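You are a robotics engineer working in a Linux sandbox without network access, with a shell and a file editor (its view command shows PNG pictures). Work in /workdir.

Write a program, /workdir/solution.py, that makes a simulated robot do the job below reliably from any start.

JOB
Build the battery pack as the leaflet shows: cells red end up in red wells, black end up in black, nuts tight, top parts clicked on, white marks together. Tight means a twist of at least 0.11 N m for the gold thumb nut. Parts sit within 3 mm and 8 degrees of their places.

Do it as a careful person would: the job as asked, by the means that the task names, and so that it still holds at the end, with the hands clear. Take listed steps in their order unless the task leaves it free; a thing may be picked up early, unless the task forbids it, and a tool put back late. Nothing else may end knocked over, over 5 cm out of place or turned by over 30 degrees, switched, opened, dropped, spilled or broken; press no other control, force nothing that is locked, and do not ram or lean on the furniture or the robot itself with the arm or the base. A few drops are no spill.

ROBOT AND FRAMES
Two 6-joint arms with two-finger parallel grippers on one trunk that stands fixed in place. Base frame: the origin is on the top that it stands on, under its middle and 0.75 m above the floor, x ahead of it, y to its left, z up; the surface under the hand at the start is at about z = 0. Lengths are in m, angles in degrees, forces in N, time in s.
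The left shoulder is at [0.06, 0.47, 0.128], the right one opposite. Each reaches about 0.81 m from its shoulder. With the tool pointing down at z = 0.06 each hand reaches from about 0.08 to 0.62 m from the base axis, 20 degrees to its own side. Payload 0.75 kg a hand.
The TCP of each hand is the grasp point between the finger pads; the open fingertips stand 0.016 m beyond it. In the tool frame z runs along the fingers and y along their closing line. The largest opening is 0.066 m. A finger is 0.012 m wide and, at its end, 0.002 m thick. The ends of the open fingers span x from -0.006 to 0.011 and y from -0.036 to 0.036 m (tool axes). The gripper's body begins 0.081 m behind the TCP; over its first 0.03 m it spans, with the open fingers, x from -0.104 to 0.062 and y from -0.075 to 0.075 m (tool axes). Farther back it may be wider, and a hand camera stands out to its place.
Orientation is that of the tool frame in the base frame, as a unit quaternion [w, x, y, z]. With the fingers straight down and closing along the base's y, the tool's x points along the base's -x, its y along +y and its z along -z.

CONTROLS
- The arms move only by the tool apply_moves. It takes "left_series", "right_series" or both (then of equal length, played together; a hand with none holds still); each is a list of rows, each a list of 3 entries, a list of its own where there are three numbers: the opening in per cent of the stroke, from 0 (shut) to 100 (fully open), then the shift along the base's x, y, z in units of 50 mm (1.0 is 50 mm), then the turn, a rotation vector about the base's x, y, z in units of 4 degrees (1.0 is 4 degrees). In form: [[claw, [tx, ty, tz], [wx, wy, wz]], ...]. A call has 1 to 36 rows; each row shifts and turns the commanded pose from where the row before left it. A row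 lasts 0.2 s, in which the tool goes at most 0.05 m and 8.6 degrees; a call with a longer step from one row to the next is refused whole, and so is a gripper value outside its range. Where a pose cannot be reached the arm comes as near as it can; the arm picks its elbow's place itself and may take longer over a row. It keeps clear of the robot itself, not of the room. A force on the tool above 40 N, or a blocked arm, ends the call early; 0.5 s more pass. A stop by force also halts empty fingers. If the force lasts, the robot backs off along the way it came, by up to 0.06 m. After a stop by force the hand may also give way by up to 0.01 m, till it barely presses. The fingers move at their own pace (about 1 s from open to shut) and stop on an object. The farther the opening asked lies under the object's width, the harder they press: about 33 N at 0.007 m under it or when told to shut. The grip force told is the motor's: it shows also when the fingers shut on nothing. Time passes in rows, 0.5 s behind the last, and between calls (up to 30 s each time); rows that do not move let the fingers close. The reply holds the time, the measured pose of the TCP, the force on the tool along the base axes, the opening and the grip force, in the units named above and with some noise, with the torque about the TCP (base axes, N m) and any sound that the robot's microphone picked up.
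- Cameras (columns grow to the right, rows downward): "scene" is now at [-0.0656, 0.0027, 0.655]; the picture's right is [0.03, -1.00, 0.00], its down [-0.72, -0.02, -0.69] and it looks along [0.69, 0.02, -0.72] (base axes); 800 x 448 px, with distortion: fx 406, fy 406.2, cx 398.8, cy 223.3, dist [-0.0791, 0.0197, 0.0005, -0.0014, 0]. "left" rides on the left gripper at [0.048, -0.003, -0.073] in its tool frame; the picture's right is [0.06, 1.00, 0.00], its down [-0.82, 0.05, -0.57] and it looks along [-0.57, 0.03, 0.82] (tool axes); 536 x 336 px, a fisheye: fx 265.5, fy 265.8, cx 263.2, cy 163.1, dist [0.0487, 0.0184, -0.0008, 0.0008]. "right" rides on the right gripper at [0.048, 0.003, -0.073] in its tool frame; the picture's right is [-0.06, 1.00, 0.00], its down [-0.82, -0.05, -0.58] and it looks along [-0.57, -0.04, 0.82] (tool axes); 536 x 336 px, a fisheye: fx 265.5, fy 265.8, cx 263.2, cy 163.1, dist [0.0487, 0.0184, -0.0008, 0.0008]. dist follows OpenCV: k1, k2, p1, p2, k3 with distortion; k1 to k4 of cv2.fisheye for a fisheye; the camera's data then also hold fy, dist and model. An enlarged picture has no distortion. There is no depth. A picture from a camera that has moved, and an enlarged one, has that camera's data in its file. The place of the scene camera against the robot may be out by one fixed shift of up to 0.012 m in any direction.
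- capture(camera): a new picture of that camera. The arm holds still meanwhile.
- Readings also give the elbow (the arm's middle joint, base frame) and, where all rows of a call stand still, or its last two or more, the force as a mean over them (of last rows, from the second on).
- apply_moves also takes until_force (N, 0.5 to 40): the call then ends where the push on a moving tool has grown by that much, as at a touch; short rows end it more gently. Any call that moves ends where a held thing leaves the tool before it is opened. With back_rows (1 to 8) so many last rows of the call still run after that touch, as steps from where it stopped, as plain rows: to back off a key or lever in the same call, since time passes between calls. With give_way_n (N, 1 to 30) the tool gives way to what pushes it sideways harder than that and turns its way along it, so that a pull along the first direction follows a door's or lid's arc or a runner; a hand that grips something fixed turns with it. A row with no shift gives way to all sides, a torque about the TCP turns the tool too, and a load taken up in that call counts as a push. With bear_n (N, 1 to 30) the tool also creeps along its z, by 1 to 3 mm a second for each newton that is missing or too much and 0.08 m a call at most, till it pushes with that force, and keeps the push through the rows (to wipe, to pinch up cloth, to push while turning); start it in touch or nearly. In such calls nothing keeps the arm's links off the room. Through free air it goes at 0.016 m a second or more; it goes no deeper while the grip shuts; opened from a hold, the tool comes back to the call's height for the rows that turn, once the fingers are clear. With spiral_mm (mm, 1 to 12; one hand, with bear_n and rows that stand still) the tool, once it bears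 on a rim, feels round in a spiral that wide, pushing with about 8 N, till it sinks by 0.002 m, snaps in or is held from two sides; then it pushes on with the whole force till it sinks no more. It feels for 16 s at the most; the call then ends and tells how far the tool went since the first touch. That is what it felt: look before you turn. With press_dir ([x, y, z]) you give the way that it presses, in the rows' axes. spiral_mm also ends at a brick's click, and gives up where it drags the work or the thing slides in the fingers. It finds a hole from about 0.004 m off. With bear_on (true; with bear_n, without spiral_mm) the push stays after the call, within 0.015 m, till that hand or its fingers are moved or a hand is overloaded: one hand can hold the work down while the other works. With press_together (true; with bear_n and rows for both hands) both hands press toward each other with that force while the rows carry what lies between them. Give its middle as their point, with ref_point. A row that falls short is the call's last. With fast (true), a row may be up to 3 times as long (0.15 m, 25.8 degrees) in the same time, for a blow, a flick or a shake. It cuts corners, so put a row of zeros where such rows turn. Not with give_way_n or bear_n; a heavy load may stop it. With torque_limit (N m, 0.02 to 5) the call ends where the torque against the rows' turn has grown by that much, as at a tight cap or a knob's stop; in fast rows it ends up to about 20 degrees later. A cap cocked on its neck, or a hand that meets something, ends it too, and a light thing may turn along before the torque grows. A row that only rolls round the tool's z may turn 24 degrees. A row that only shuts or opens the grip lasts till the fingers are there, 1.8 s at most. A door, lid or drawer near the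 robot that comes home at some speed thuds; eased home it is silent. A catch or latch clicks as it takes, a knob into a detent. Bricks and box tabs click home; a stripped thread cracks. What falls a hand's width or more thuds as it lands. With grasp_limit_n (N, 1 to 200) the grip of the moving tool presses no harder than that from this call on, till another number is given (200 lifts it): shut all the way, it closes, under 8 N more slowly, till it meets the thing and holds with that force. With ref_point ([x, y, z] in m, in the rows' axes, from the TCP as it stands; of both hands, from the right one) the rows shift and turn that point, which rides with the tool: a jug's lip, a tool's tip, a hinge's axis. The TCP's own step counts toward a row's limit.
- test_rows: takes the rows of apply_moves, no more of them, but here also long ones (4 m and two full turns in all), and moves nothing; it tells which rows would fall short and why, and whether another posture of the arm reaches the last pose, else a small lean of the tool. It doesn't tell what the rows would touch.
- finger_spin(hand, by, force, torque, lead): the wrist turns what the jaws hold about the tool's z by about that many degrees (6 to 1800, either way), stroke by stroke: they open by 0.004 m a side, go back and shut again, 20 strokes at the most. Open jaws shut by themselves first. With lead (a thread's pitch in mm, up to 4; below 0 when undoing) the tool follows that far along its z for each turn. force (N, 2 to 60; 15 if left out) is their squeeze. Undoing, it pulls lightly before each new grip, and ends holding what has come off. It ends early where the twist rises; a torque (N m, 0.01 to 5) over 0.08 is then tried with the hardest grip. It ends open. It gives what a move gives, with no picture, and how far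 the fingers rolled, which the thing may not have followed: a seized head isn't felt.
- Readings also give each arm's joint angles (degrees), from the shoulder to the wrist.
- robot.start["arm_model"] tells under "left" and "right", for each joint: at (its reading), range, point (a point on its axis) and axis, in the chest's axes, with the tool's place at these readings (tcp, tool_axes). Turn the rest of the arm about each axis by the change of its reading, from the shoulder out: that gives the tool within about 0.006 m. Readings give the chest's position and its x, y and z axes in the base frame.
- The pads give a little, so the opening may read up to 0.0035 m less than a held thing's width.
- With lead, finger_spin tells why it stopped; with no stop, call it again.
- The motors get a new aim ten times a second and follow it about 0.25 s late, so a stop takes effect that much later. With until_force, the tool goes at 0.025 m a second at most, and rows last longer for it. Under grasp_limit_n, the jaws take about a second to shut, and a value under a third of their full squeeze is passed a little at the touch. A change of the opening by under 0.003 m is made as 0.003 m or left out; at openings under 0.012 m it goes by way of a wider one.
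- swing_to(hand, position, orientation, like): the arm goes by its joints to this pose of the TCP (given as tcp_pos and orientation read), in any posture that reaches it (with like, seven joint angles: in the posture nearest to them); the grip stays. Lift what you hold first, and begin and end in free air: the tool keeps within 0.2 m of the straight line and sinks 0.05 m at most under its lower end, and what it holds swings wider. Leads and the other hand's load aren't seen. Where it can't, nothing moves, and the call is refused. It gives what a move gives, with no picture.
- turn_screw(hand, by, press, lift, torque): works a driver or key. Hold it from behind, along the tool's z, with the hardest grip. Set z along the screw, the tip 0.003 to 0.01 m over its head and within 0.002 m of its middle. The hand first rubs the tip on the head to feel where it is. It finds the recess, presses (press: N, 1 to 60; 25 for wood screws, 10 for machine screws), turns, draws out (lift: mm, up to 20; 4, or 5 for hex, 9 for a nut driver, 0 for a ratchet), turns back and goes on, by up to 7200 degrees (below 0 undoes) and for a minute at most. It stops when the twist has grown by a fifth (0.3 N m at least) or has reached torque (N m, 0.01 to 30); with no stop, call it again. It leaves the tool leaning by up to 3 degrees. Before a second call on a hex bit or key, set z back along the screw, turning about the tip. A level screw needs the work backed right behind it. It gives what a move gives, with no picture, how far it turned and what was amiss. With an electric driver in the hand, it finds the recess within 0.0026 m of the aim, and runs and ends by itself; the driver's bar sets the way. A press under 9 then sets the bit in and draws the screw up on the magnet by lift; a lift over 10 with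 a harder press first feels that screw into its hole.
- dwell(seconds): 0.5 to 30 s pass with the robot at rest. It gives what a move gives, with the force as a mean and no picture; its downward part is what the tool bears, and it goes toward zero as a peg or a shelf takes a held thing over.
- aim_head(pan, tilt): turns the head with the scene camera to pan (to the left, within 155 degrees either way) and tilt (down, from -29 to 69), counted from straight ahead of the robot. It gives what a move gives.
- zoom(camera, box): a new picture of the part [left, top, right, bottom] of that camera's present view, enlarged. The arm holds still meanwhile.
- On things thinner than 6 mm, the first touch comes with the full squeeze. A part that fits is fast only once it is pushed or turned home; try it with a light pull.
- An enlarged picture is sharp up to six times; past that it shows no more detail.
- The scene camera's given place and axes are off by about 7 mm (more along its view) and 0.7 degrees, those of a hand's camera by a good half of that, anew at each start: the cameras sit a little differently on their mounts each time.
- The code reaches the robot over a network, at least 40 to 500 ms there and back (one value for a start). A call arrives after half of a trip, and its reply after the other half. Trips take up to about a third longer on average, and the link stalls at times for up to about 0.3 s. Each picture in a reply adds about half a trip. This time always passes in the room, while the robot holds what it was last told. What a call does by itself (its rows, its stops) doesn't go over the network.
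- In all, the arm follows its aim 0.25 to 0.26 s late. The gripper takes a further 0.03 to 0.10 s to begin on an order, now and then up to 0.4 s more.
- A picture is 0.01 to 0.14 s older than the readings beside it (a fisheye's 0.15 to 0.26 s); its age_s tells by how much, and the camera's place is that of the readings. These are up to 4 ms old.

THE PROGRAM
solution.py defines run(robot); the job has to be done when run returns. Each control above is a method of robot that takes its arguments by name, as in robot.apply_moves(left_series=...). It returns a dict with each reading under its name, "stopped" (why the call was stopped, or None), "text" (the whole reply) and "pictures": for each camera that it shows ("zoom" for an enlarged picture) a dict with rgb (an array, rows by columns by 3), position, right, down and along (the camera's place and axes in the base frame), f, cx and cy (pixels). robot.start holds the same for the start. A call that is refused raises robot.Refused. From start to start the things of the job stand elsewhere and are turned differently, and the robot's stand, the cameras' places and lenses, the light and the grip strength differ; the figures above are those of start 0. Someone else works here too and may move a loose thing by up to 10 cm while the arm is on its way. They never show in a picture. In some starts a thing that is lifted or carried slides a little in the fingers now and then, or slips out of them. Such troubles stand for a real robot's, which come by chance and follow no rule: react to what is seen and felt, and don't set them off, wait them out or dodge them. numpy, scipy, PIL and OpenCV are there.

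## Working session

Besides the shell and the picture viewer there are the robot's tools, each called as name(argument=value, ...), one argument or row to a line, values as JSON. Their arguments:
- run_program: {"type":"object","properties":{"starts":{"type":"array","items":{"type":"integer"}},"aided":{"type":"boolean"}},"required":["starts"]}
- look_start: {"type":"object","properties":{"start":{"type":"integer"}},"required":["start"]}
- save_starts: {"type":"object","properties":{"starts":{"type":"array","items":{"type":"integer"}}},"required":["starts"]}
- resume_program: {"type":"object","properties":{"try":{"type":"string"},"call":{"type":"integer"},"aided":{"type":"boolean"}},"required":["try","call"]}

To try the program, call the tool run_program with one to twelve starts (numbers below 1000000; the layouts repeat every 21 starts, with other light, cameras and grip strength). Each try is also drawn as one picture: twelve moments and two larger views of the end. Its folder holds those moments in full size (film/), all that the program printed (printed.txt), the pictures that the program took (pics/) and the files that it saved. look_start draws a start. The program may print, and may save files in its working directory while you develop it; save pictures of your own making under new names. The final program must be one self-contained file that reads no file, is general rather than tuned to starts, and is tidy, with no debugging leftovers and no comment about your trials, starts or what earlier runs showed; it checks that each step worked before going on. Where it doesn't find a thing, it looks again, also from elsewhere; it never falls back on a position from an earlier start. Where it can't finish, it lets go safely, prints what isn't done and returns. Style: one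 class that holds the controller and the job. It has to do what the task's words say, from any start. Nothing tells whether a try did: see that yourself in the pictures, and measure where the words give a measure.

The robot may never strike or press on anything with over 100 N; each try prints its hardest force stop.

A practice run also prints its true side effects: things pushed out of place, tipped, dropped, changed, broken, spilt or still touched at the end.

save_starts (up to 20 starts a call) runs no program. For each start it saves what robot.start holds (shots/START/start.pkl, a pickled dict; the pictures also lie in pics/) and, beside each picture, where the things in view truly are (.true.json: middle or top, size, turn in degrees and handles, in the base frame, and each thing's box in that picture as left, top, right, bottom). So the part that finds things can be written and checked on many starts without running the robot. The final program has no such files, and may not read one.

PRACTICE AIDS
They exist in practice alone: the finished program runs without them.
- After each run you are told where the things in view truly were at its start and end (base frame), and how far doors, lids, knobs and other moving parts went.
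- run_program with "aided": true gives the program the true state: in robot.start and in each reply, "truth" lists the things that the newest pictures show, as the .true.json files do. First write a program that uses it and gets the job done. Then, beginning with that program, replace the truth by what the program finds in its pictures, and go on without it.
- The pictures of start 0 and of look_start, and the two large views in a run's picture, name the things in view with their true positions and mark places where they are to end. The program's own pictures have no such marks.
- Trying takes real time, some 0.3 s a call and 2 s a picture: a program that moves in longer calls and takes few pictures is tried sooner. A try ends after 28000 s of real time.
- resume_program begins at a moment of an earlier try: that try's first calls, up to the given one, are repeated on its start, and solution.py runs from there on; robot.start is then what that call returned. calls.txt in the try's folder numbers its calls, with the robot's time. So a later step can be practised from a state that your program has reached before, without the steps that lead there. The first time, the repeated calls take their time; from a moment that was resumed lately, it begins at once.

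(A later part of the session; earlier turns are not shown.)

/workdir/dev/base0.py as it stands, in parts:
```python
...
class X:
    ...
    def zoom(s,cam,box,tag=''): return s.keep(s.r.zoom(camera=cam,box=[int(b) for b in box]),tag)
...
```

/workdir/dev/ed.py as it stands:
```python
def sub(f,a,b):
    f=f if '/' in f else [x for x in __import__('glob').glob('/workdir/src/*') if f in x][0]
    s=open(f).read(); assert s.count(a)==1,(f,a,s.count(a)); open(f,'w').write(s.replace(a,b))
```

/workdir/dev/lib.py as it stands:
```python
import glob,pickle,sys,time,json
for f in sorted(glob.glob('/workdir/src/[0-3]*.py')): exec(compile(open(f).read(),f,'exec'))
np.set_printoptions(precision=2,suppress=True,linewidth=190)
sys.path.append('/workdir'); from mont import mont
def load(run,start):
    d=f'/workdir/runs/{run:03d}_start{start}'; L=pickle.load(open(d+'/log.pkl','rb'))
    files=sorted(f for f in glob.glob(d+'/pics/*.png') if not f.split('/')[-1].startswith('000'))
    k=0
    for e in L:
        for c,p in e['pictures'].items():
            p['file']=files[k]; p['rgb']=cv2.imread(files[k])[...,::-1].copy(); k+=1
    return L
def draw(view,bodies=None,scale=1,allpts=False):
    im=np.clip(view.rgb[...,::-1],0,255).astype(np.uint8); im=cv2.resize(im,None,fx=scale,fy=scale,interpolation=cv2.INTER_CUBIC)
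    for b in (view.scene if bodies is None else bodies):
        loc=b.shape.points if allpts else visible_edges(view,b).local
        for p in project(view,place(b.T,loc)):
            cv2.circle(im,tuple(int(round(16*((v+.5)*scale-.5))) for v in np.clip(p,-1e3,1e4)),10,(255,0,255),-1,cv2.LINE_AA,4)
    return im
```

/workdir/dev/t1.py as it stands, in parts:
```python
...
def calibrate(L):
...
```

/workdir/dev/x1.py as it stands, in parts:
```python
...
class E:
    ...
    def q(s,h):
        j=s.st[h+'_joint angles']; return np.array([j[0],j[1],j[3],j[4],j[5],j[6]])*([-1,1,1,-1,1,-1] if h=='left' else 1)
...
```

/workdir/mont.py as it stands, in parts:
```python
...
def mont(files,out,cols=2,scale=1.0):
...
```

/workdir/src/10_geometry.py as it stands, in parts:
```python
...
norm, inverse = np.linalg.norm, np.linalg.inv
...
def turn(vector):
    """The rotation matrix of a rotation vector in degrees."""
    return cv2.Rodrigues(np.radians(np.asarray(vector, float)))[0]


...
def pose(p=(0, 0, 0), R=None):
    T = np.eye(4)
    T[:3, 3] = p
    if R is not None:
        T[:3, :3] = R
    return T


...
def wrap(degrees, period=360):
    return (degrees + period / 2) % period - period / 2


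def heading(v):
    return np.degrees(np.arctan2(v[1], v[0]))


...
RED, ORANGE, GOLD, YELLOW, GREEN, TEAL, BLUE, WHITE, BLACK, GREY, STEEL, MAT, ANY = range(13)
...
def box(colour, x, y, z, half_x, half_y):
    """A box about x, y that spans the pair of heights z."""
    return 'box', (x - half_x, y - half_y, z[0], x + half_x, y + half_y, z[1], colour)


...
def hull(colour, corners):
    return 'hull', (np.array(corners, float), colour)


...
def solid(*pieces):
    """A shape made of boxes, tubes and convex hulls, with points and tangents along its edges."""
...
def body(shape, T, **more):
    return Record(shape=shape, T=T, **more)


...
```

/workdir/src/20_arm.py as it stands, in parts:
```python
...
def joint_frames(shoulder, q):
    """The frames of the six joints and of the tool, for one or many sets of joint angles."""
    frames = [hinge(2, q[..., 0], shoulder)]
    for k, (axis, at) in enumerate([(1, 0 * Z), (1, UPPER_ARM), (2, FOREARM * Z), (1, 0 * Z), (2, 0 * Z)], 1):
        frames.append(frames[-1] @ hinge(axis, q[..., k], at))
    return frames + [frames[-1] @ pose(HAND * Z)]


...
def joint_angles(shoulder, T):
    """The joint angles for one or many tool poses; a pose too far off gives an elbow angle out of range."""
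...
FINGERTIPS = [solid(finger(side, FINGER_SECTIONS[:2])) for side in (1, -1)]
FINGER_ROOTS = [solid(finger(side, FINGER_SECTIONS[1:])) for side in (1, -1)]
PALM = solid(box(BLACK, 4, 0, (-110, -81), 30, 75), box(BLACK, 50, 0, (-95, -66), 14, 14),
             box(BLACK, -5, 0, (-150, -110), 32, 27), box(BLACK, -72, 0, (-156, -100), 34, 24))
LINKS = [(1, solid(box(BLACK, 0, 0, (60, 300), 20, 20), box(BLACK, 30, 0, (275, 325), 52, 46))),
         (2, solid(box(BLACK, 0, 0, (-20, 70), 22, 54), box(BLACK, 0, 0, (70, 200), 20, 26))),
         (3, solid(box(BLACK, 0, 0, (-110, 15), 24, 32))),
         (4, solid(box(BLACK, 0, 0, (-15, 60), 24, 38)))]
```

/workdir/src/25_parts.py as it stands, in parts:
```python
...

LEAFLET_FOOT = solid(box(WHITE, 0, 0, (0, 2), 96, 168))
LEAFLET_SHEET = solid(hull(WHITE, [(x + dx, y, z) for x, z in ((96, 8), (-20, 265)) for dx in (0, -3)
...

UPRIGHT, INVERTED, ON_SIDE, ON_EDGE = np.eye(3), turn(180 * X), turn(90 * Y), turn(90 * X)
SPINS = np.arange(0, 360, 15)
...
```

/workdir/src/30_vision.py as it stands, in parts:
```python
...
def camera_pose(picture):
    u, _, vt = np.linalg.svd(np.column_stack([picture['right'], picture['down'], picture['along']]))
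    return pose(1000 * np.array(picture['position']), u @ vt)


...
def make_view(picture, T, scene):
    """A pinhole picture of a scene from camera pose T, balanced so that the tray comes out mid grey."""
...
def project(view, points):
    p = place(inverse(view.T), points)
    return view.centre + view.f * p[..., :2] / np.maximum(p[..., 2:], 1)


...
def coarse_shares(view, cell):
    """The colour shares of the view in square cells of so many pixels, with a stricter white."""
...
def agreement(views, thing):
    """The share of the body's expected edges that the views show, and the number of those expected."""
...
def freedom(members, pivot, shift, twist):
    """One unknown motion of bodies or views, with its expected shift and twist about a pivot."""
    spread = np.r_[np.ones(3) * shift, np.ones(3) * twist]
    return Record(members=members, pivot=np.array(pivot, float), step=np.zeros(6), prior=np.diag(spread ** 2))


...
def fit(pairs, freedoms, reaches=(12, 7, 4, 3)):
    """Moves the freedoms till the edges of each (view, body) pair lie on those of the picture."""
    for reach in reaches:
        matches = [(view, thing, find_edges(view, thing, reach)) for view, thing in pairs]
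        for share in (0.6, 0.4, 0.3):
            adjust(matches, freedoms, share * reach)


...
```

View /workdir/v/a.png

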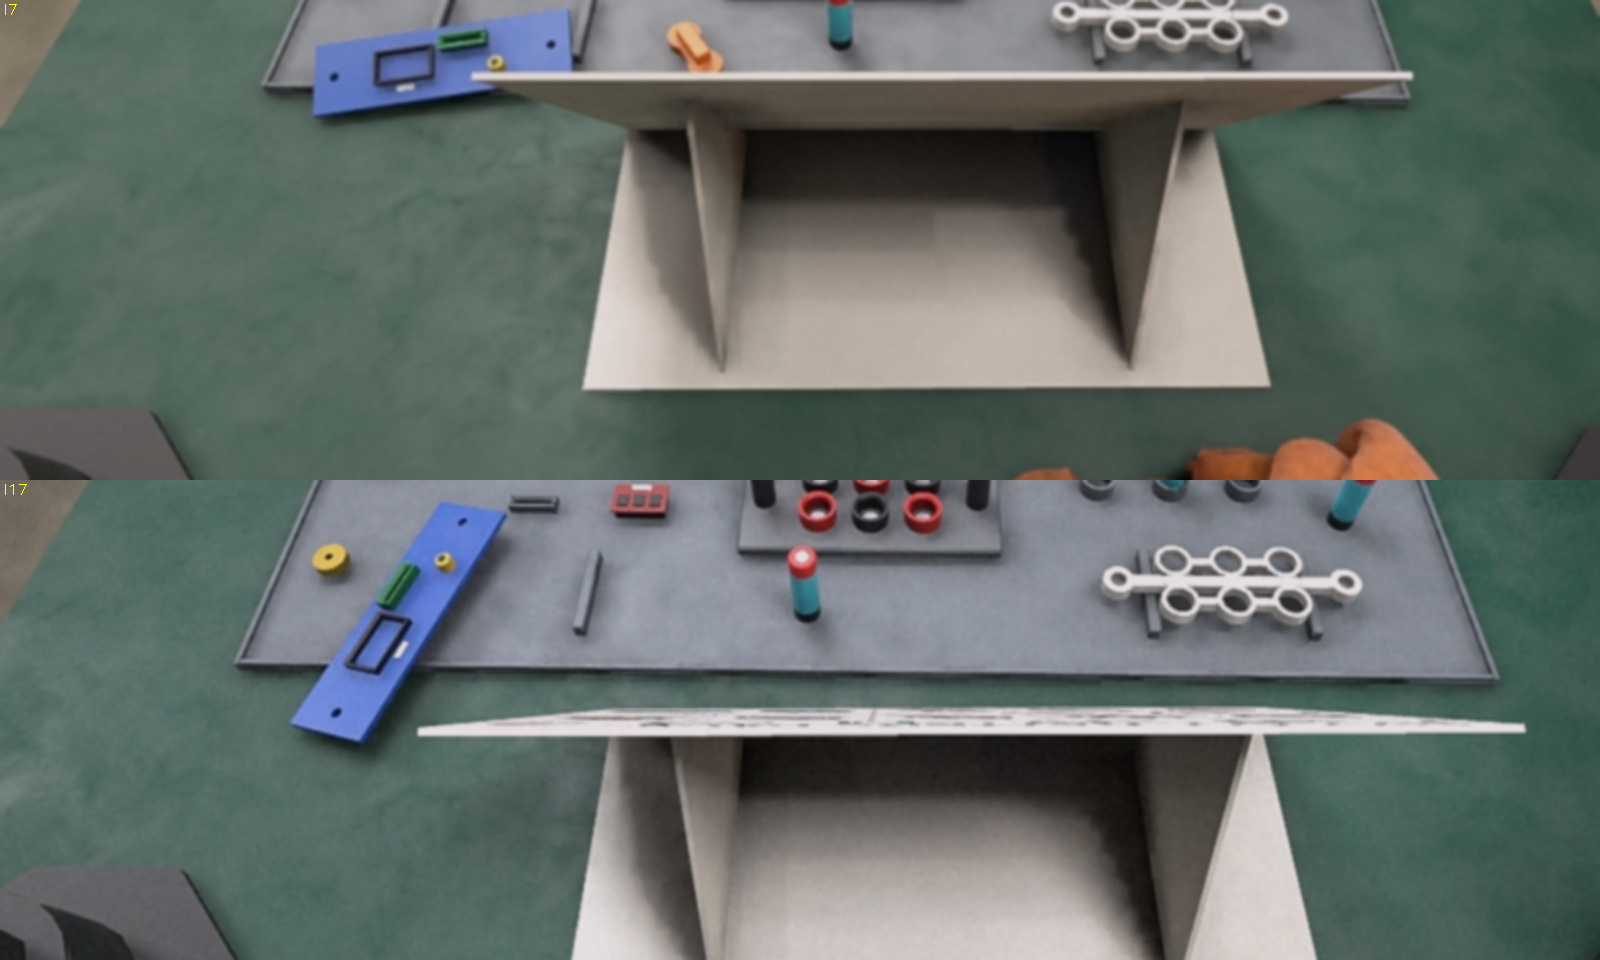

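```bash
cd /workdir; python3 - <<'E'
exec(open('dev/ed.py').read())
s=open('src/25_parts.py').read()
a=s.index('LEAFLET_FOOT'); b=s.index('UPRIGHT, INVERTED, ON_SIDE')
s=s[:a]+'''LEAFLET_FOOT = solid(box(STEEL, 0, 0, (0, 2), 96, 210))
LEAFLET_SHEET = solid(hull(WHITE, [(x + dx, y, z + 0.6 * dx) for x, z in ((96, 4), (-54, 265)) for dx in (0, -3)
                                   for y in (-210, 210)]))
LEAFLET_RIBS = solid(hull(ANY, [(x, y, z) for x, z in ((90, 2), (-85, 2), (-25, 200)) for y in (-128, 128)]))

'''+s[b:]
open('src/25_parts.py','w').write(s)
open('src/35_search.py','a').write('''

def leaflet_pose(view):
    """Where the leaflet's foot best fits a patch without mat that has mat behind it and to its sides."""
    step, half = 3, LEAFLET_FOOT.high[:2]
    grid = np.stack(np.meshgrid(np.arange(-100, 520, step), np.arange(-600, 600, step), [0], indexing='ij'), -1)[:, :, 0]
    mat = cv2.remap(coarse_shares(view, 2)[..., MAT], (project(view, grid) / 2).astype(np.float32), None,
                    cv2.INTER_LINEAR, borderValue=0.5)
    patch = np.stack(np.meshgrid(np.arange(-180, 181, step), np.arange(-270, 271, step), indexing='ij'), -1)
    found = []
    for yaw in range(-20, 21, 2):
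        local = patch @ turn(yaw * Z)[:2, :2]
        outside = (np.abs(local) - half).max(2)
        kernel = (np.sign(outside) * (np.abs(outside) < 15) * (local[..., 0] < 20)).astype(np.float32)
        fits = cv2.matchTemplate(mat, kernel, cv2.TM_CCORR) / (kernel > 0).sum()
        i, j = np.unravel_index(fits.argmax(), fits.shape)
        found.append(Record(score=fits[i, j], T=pose(grid[i, j] - np.r_[patch[0, 0], 0], turn(yaw * Z))))
    return max(found, key=lambda guess: guess.score)
''')
E
cat > dev/t4.py <<'E'
__name__='x'
exec(open('/workdir/dev/t1.py').read())
ims=[];ims2=[]
def quat(q): return Rotation.from_quat([q[1],q[2],q[3],q[0]]).as_matrix()
for s in (1,4,7,8,9,11,17,19):
    L=load(9,s); V,scene=calibrate(L); holder=scene[0]; v=V[4]
    g=leaflet_pose(v); B=[body(sh,g.T) for sh in (LEAFLET_FOOT,LEAFLET_SHEET,LEAFLET_RIBS)]; scene+=B
    F=freedom(B,g.T[:3,3],[10,10,.01],[.01,.01,3]); fit([(v,B[0]),(v,B[1])],[F],(8,5,3))
    print('  L',round(g.score,2),B[0].T[:3,3],heading(B[0].T[:3,0]),F.step,agreement([v],B[0]),agreement([v],B[1]))
    ims.append(draw(v,B[:2]))
    if s in (4,9):
        p=L[-1]['pictures']['zoom']; va=make_view(p,v.T,scene); r=L[-2]
        T=pose(np.array(r['left_tcp_pos'])*1000,quat(r['left_orientation'])); sh=np.array([60,470,128.]); q=joint_angles(sh,T); Fr=joint_frames(sh,q)
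        W=holder.T@inverse(pose([440 if s==4 else 490,30,5]))
        A=[body(shp,W@Fr[i]) for i,shp in LINKS]+[body(PALM,W@T)]+[body(f,W@T@pose([0,33*sg,0])) for fs in (FINGERTIPS,FINGER_ROOTS) for f,sg in zip(fs,(1,-1))]
        ims2.append(draw(va,A,2,True)[:700,:1000])
mont(ims,'v/b.png',3,.6); mont(ims2,'v/a.png',2)
E
python3 dev/t4.py | grep '  L' 
```

```text
  L 0.61 [277.35  -9.72   0.  ] 2.811281668606731 [ 2.35  2.28  0.   -0.    0.    0.81] (np.float64(0.9719626168224299), 105) (np.float64(0.5076923076923077), 128)
  L 0.37 [ 111.04 -123.39   -0.  ] -0.6215938561832762 [-1.96 -0.39 -0.    0.   -0.   -0.62] (np.float64(0.0), 43) (np.float64(0.0), 140)
  L 0.53 [276.48 -24.77   0.  ] 0.6220173096367398 [ 4.48  2.23  0.   -0.    0.    0.62] (np.float64(0.9504950495049505), 99) (np.float64(0.45454545454545453), 97)
  L 0.36 [ 105.59 -131.66   -0.  ] -1.0034607064817003 [-4.41  0.34 -0.    0.   -0.   -1.  ] (np.float64(0.0), 42) (np.float64(0.04316546762589928), 137)
  L 0.53 [209.88  91.54   0.  ] -0.23630196791276337 [ 3.88 -1.46  0.    0.    0.   -0.24] (np.float64(0.9724770642201835), 107) (np.float64(0.5103448275862069), 143)
  L 0.48 [280.35  29.75   0.  ] -1.6256330141165918 [ 2.35 -0.25  0.   -0.    0.   -1.63] (np.float64(0.9615384615384616), 102) (np.float64(0.448), 123)
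  L 0.68 [178.86 -31.18   0.  ] 0.6301935749207047 [ 2.86 -1.18  0.   -0.   -0.    0.63] (np.float64(0.9809523809523809), 103) (np.float64(0.8863636363636364), 174)
  L 0.42 [194.01 122.19   0.  ] 3.346200214912554 [ 3.01 -3.81  0.    0.    0.   -0.65] (np.float64(0.9714285714285714), 103) (np.float64(0.9102564102564102), 76)
```

View /workdir/v/a.png

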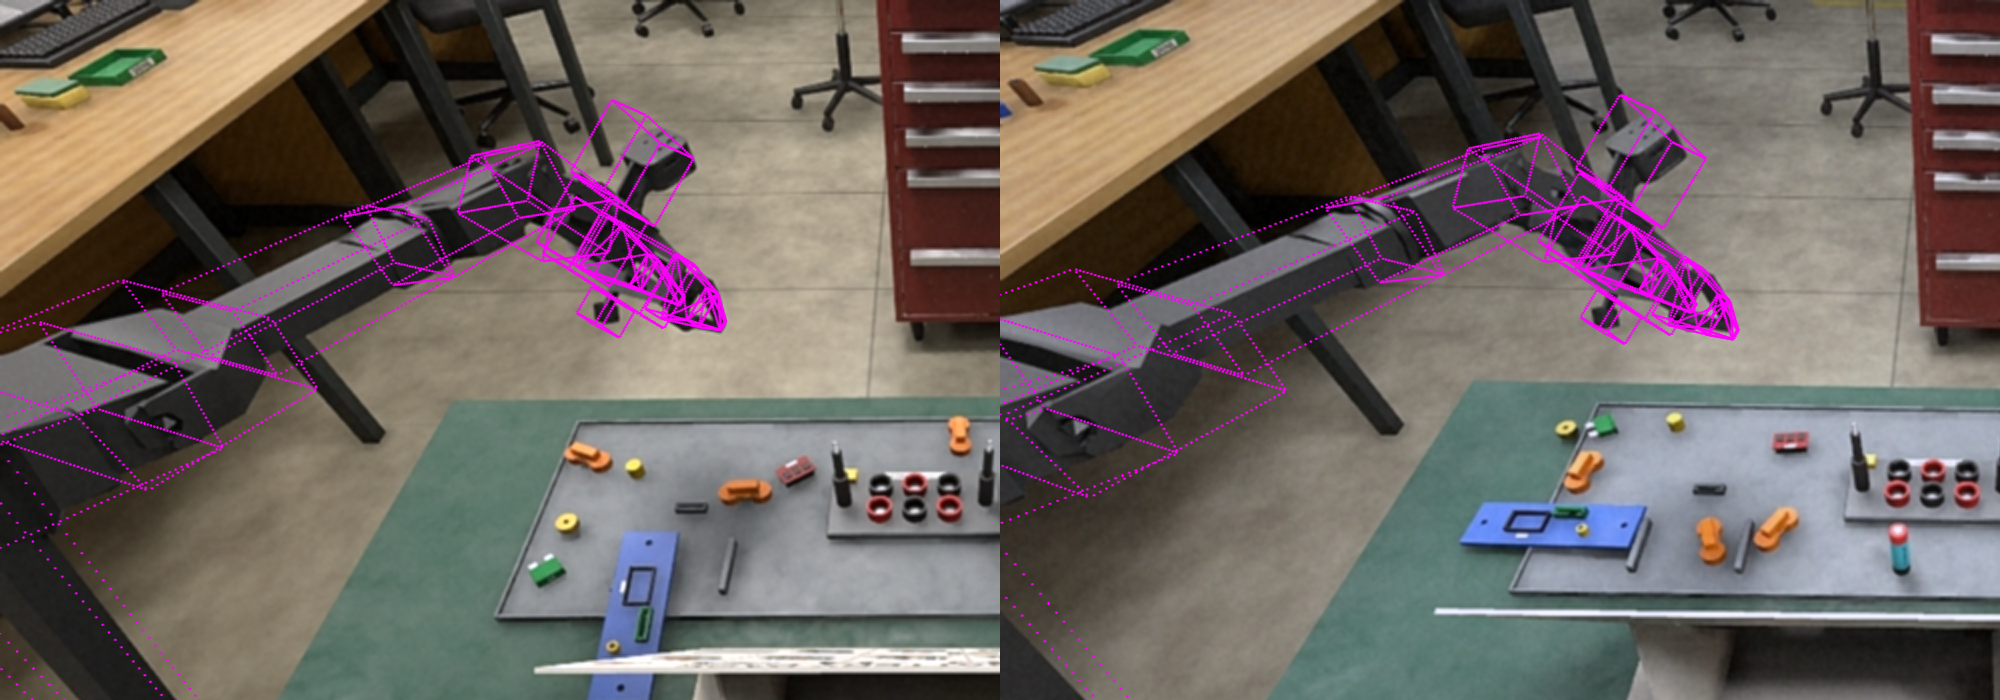

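```bash
cd /workdir; python3 - <<'E'
exec(open('dev/ed.py').read())
sub('35_search',"""                    cv2.INTER_LINEAR, borderValue=0.5)""","""                    cv2.INTER_LINEAR)""")
sub('35_search',"""        kernel = (np.sign(outside) * (np.abs(outside) < 15) * (local[..., 0] < 20)).astype(np.float32)
        fits = cv2.matchTemplate(mat, kernel, cv2.TM_CCORR) / (kernel > 0).sum()
""","""        inside, border = (band & (local[..., 0] < 20) for band in (outside < 0, np.abs(outside - 8) < 8))
        fits = cv2.matchTemplate(mat, (border / border.sum() - 2 * inside / inside.sum()).astype(np.float32),
                                 cv2.TM_CCORR)
""")
E
python3 dev/t4.py | grep '  L'; ls runs | tr '\n' ' '; cat > dev/t5.py <<'E'
exec(open('/workdir/dev/lib.py').read())
def quat(q): return Rotation.from_quat([q[1],q[2],q[3],q[0]]).as_matrix()
np.set_printoptions(precision=3)
for d in sorted(glob.glob('/workdir/runs/00[678]*/log.pkl'))[-2:]:
    L=pickle.load(open(d,'rb')); print(d,len(L)); last=None; n=0; E=[]
    for e in L:
        if 'left_tcp_pos' in e:
            last=e
            for h,sg in (('left',1),('right',-1)):
                sh=np.array([60,470*sg,128.]); T=pose(np.array(e[h+'_tcp_pos'])*1000,quat(e[h+'_orientation'])); q=joint_angles(sh,T)
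                j=e[h+'_joint angles']; qj=np.array([j[0],j[1],j[3],j[4],j[5],j[6]])*([-1,1,1,-1,1,-1] if h=='left' else 1)
                E.append(np.r_[wrap(q-qj),joint_frames(sh,q)[2][:3,3]-np.array(e[h+'_elbow'])*1000])
        for c,p in e['pictures'].items():
            for h in ('left','right'):
                if last:
                    T=pose(np.array(last[h+'_tcp_pos'])*1000,quat(last[h+'_orientation'])); M=inverse(T)@camera_pose(p)
                    if norm(M[:3,3])<120 and n<6: n+=1; print(c,h,M[:3,3],M[:3,2],p['f'],p['cx'],p['cy'])
    E=np.array(E); print(E[::2].mean(0),E[::2].std(0),E[1::2].mean(0),E[1::2].std(0),sep='\n')
print({k:v for k,v in last.items() if k not in ('truth','cmd','pictures')})
E
python3 dev/t5.py; python3 -c "
import cv2,glob
print({cv2.imread(f).shape for f in glob.glob('/workdir/runs/00[678]*/pics/*zoom.png')})"
```

```text
  L 0.64 [277.35  -9.72   0.  ] 2.8126849803904173 [ 5.35  2.28  0.   -0.    0.   -1.19] (np.float64(0.9719626168224299), 105) (np.float64(0.5114503816793893), 129)
  L 0.35 [173.69  22.     0.  ] 0.050612559362023114 [ 3.69 -2.    0.   -0.   -0.    0.05] (np.float64(0.9056603773584906), 104) (np.float64(0.8098159509202454), 161)
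  L 0.55 [276.48 -24.77   0.  ] 0.6220173096367398 [ 4.48  2.23  0.   -0.    0.    0.62] (np.float64(0.9504950495049505), 99) (np.float64(0.45454545454545453), 97)
  L 0.34 [198.69  69.93   0.  ] -7.2650342719363845 [ 4.69 -5.07  0.    0.   -0.   -1.27] (np.float64(0.7961165048543689), 101) (np.float64(0.7295597484276729), 157)
  L 0.55 [209.88  91.54   0.  ] -0.23630196791276337 [ 3.88 -1.46  0.    0.    0.   -0.24] (np.float64(0.9724770642201835), 107) (np.float64(0.5103448275862069), 143)
  L 0.53 [280.35  29.73   0.  ] -1.6253778604816933 [ 5.35 -0.27  0.   -0.    0.   -1.63] (np.float64(0.9611650485436893), 101) (np.float64(0.456), 123)
  L 0.69 [178.86 -31.18   0.  ] 0.6301935749207047 [ 2.86 -1.18  0.   -0.   -0.    0.63] (np.float64(0.9809523809523809), 103) (np.float64(0.8863636363636364), 174)
  L 0.44 [194.01 122.19   0.  ] 3.346200214912554 [ 3.01 -3.81  0.    0.    0.   -0.65] (np.float64(0.9714285714285714), 103) (np.float64(0.9102564102564102), 76)
002_start1 003_start0 004_start0 005_start0 006_start0 006_start1 007_start15 007_start24 007_start3 007_start36 008_start1 008_start7 009_start1 009_start11 009_start12 009_start17 009_start19 009_start4 009_start7 009_start8 009_start9 /workdir/runs/008_start1/log.pkl 186
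[ 0.011  0.002 -0.041 -0.012  0.019 -0.042 -0.009  0.086 -0.209]
[0.04  0.063 0.075 0.073 0.07  0.06  0.355 0.364 0.301]
[-0.02  -0.003 -0.048  0.018  0.015  0.022  0.037 -0.032 -0.172]
[0.039 0.056 0.077 0.052 0.068 0.063 0.338 0.26  0.328]
/workdir/runs/008_start7/log.pkl 186
[ 0.013 -0.004 -0.037  0.004  0.041 -0.051  0.052  0.052 -0.161]
[0.044 0.054 0.076 0.058 0.075 0.061 0.46  0.318 0.311]
[-0.018 -0.026  0.01   0.016 -0.019  0.037 -0.218  0.062 -0.155]
[0.033 0.051 0.076 0.048 0.077 0.066 0.383 0.3   0.338]
{'stopped': None, 'text': "t: 405.5\nleft_tcp_pos: [0.3306, 0.6219, 0.2532]\nleft_orientation: [-0.005, -0.261, 0.965, -0.01]\nleft_wrist_force: [1.0, 0.3, -5.8]\nleft_moment: [0.08, -0.26, 0.02]\nleft_opening: 0.066\nleft_gripper_force: 0.0\nleft_joint angles: [-29.9, -8.6, 0.0, 94.8, 0.9, 94.7, 0.4]\nleft_elbow: [0.072, 0.477, 0.434]\nright_tcp_pos: [0.3296, -0.6197, 0.2619]\nright_orientation: [0.0, 0.256, 0.967, -0.004]\nright_wrist_force: [-0.5, -0.3, 0.3]\nright_moment: [0.01, -0.02, -0.02]\nright_opening: 0.066\nright_gripper_force: 0.1\nright_joint angles: [-28.7, -9.4, 0.0, 94.0, -0.5, 95.4, 0.9]\nright_elbow: [0.0677, -0.4751, 0.4341]\nleft joints allow a turn about the tool's z of: [170.0, -170.0]\nchest position: [0.0, 0.0001, 0.128]\nchest axes: [[1.0, 0.0, 0.0], [0.0, 1.0, 0.0], [0.0, 0.0, 1.0]]\nhead pan, tilt: [-3.8, 52.1]", 't': 405.5, 'left_tcp_pos': [0.3306, 0.6219, 0.2532], 'left_orientation': [-0.005, -0.261, 0.965, -0.01], 'left_wrist_force': [1.0, 0.3, -5.8], 'left_moment': [0.08, -0.26, 0.02], 'left_opening': 0.066, 'left_gripper_force': 0.0, 'left_joint angles': [-29.9, -8.6, 0.0, 94.8, 0.9, 94.7, 0.4], 'left_elbow': [0.072, 0.477, 0.434], 'right_tcp_pos': [0.3296, -0.6197, 0.2619], 'right_orientation': [0.0, 0.256, 0.967, -0.004], 'right_wrist_force':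 [-0.5, -0.3, 0.3], 'right_moment': [0.01, -0.02, -0.02], 'right_opening': 0.066, 'right_gripper_force': 0.1, 'right_joint angles': [-28.7, -9.4, 0.0, 94.0, -0.5, 95.4, 0.9], 'right_elbow': [0.0677, -0.4751, 0.4341], "left joints allow a turn about the tool's z of": [170.0, -170.0], 'chest position': [0.0, 0.0001, 0.128], 'chest axes': [[1.0, 0.0, 0.0], [0.0, 1.0, 0.0], [0.0, 0.0, 1.0]], 'head pan, tilt': [-3.8, 52.1], 'tag': 'park'}
{(448, 800, 3), (536, 536, 3)}
```

```bash
cd /workdir; sed -i 's/\[-2:\]:/[2:4]:/; $d' dev/t5.py; python3 dev/t5.py; sed -n 1,40p dev/e4.py; cat runs/007_start15/calls.txt | head -12 | cut -c1-200
```

```text
/workdir/runs/007_start15/log.pkl 124
zoom left [ 48.034  -3.105 -72.893] [-0.573  0.034  0.819] 452.8 268.3 343.5
zoom left [ 47.599  -3.193 -72.966] [-0.573  0.034  0.819] 452.8 268.3 343.5
zoom left [ 47.921  -3.014 -72.826] [-0.575  0.036  0.818] 452.8 268.3 343.5
zoom left [ 48.255  -3.156 -72.876] [-0.573  0.036  0.819] 452.8 268.3 343.5
zoom left [ 47.745  -2.954 -72.954] [-0.573  0.034  0.819] 607.8 268.4 441.8
zoom left [ 47.593  -3.16  -72.392] [-0.574  0.033  0.818] 415.1 268.2 318.6
[-0.001 -0.023 -0.021  0.009  0.017 -0.038 -0.095  0.069 -0.03 ]
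[0.042 0.055 0.079 0.063 0.064 0.078 0.329 0.317 0.345]
[ 0.019 -0.039 -0.04  -0.028 -0.     0.081 -0.199  0.161 -0.087]
[0.05  0.046 0.05  0.065 0.047 0.055 0.428 0.408 0.208]
/workdir/runs/007_start24/log.pkl 132
zoom left [ 47.6    -2.615 -72.847] [-0.574  0.033  0.819] 452.8 268.3 343.5
zoom left [ 47.649  -3.033 -72.826] [-0.575  0.035  0.818] 452.8 268.3 343.5
zoom left [ 47.952  -3.062 -72.692] [-0.573  0.036  0.819] 452.8 268.3 343.5
zoom left [ 47.653  -2.967 -72.943] [-0.574  0.034  0.818] 452.8 268.3 343.5
zoom left [ 47.667  -2.396 -72.921] [-0.573  0.034  0.819] 607.8 268.4 441.8
zoom left [ 47.484  -2.997 -72.766] [-0.573  0.036  0.819] 415.1 268.2 318.6
[ 0.004 -0.029 -0.02  -0.002  0.03  -0.047 -0.116  0.003  0.063]
[0.049 0.051 0.067 0.075 0.065 0.071 0.28  0.381 0.347]
[ 0.038 -0.006 -0.051 -0.039  0.021  0.11  -0.097 -0.182 -0.109]
[0.045 0.044 0.048 0.064 0.048 0.065 0.285 0.339 0.184]
def run(robot):
    x=E(robot); rng=np.random.default_rng(1)
    for h,sg in (('left',1),('right',-1)):
        x.jgo(h,joint_angles(x.sh[h],pose([330,620*sg,260],tool(30*sg,0))),'park')
    for h,sg in (('right',-1),('left',1)):
        k=0
        while k<30:
            T=pose([rng.uniform(400,640),sg*rng.uniform(150,500),rng.uniform(130,260)],tool(rng.uniform(-90,90),rng.uniform(0,45))@turn(rng.uniform(-60,60)*Z))
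            q=joint_angles(x.sh[h],T)
            if joint_room(q)<8 or q[0]*sg<-28: continue
            k+=1; s=rng.choice([-1,1],6)
            x.jgo(h,q-2.5*s,'pre')
            x.jgo(h,q,'arrive',tail=[np.eye(4)])
            x.log[-1]['sign']=s; x.log[-1]['h']=h
            x.poses(h,[x.cmd[h]@hinge(2,1.5),x.cmd[h]],'wiggle'); x.log[-1]['sign']=s; x.log[-1]['h']=h
        x.jgo(h,joint_angles(x.sh[h],pose([330,620*sg,260],tool(30*sg,0))),'park')
    x.save()
1 3.2 s apply_moves
2 6.1 s apply_moves
3 7.3 s aim_head
4 7.5 s capture
5 7.7 s zoom
6 7.9 s zoom
7 8.1 s zoom
8 8.4 s zoom
9 8.6 s zoom
10 8.8 s zoom
11 9.1 s zoom
12 9.3 s zoom
```

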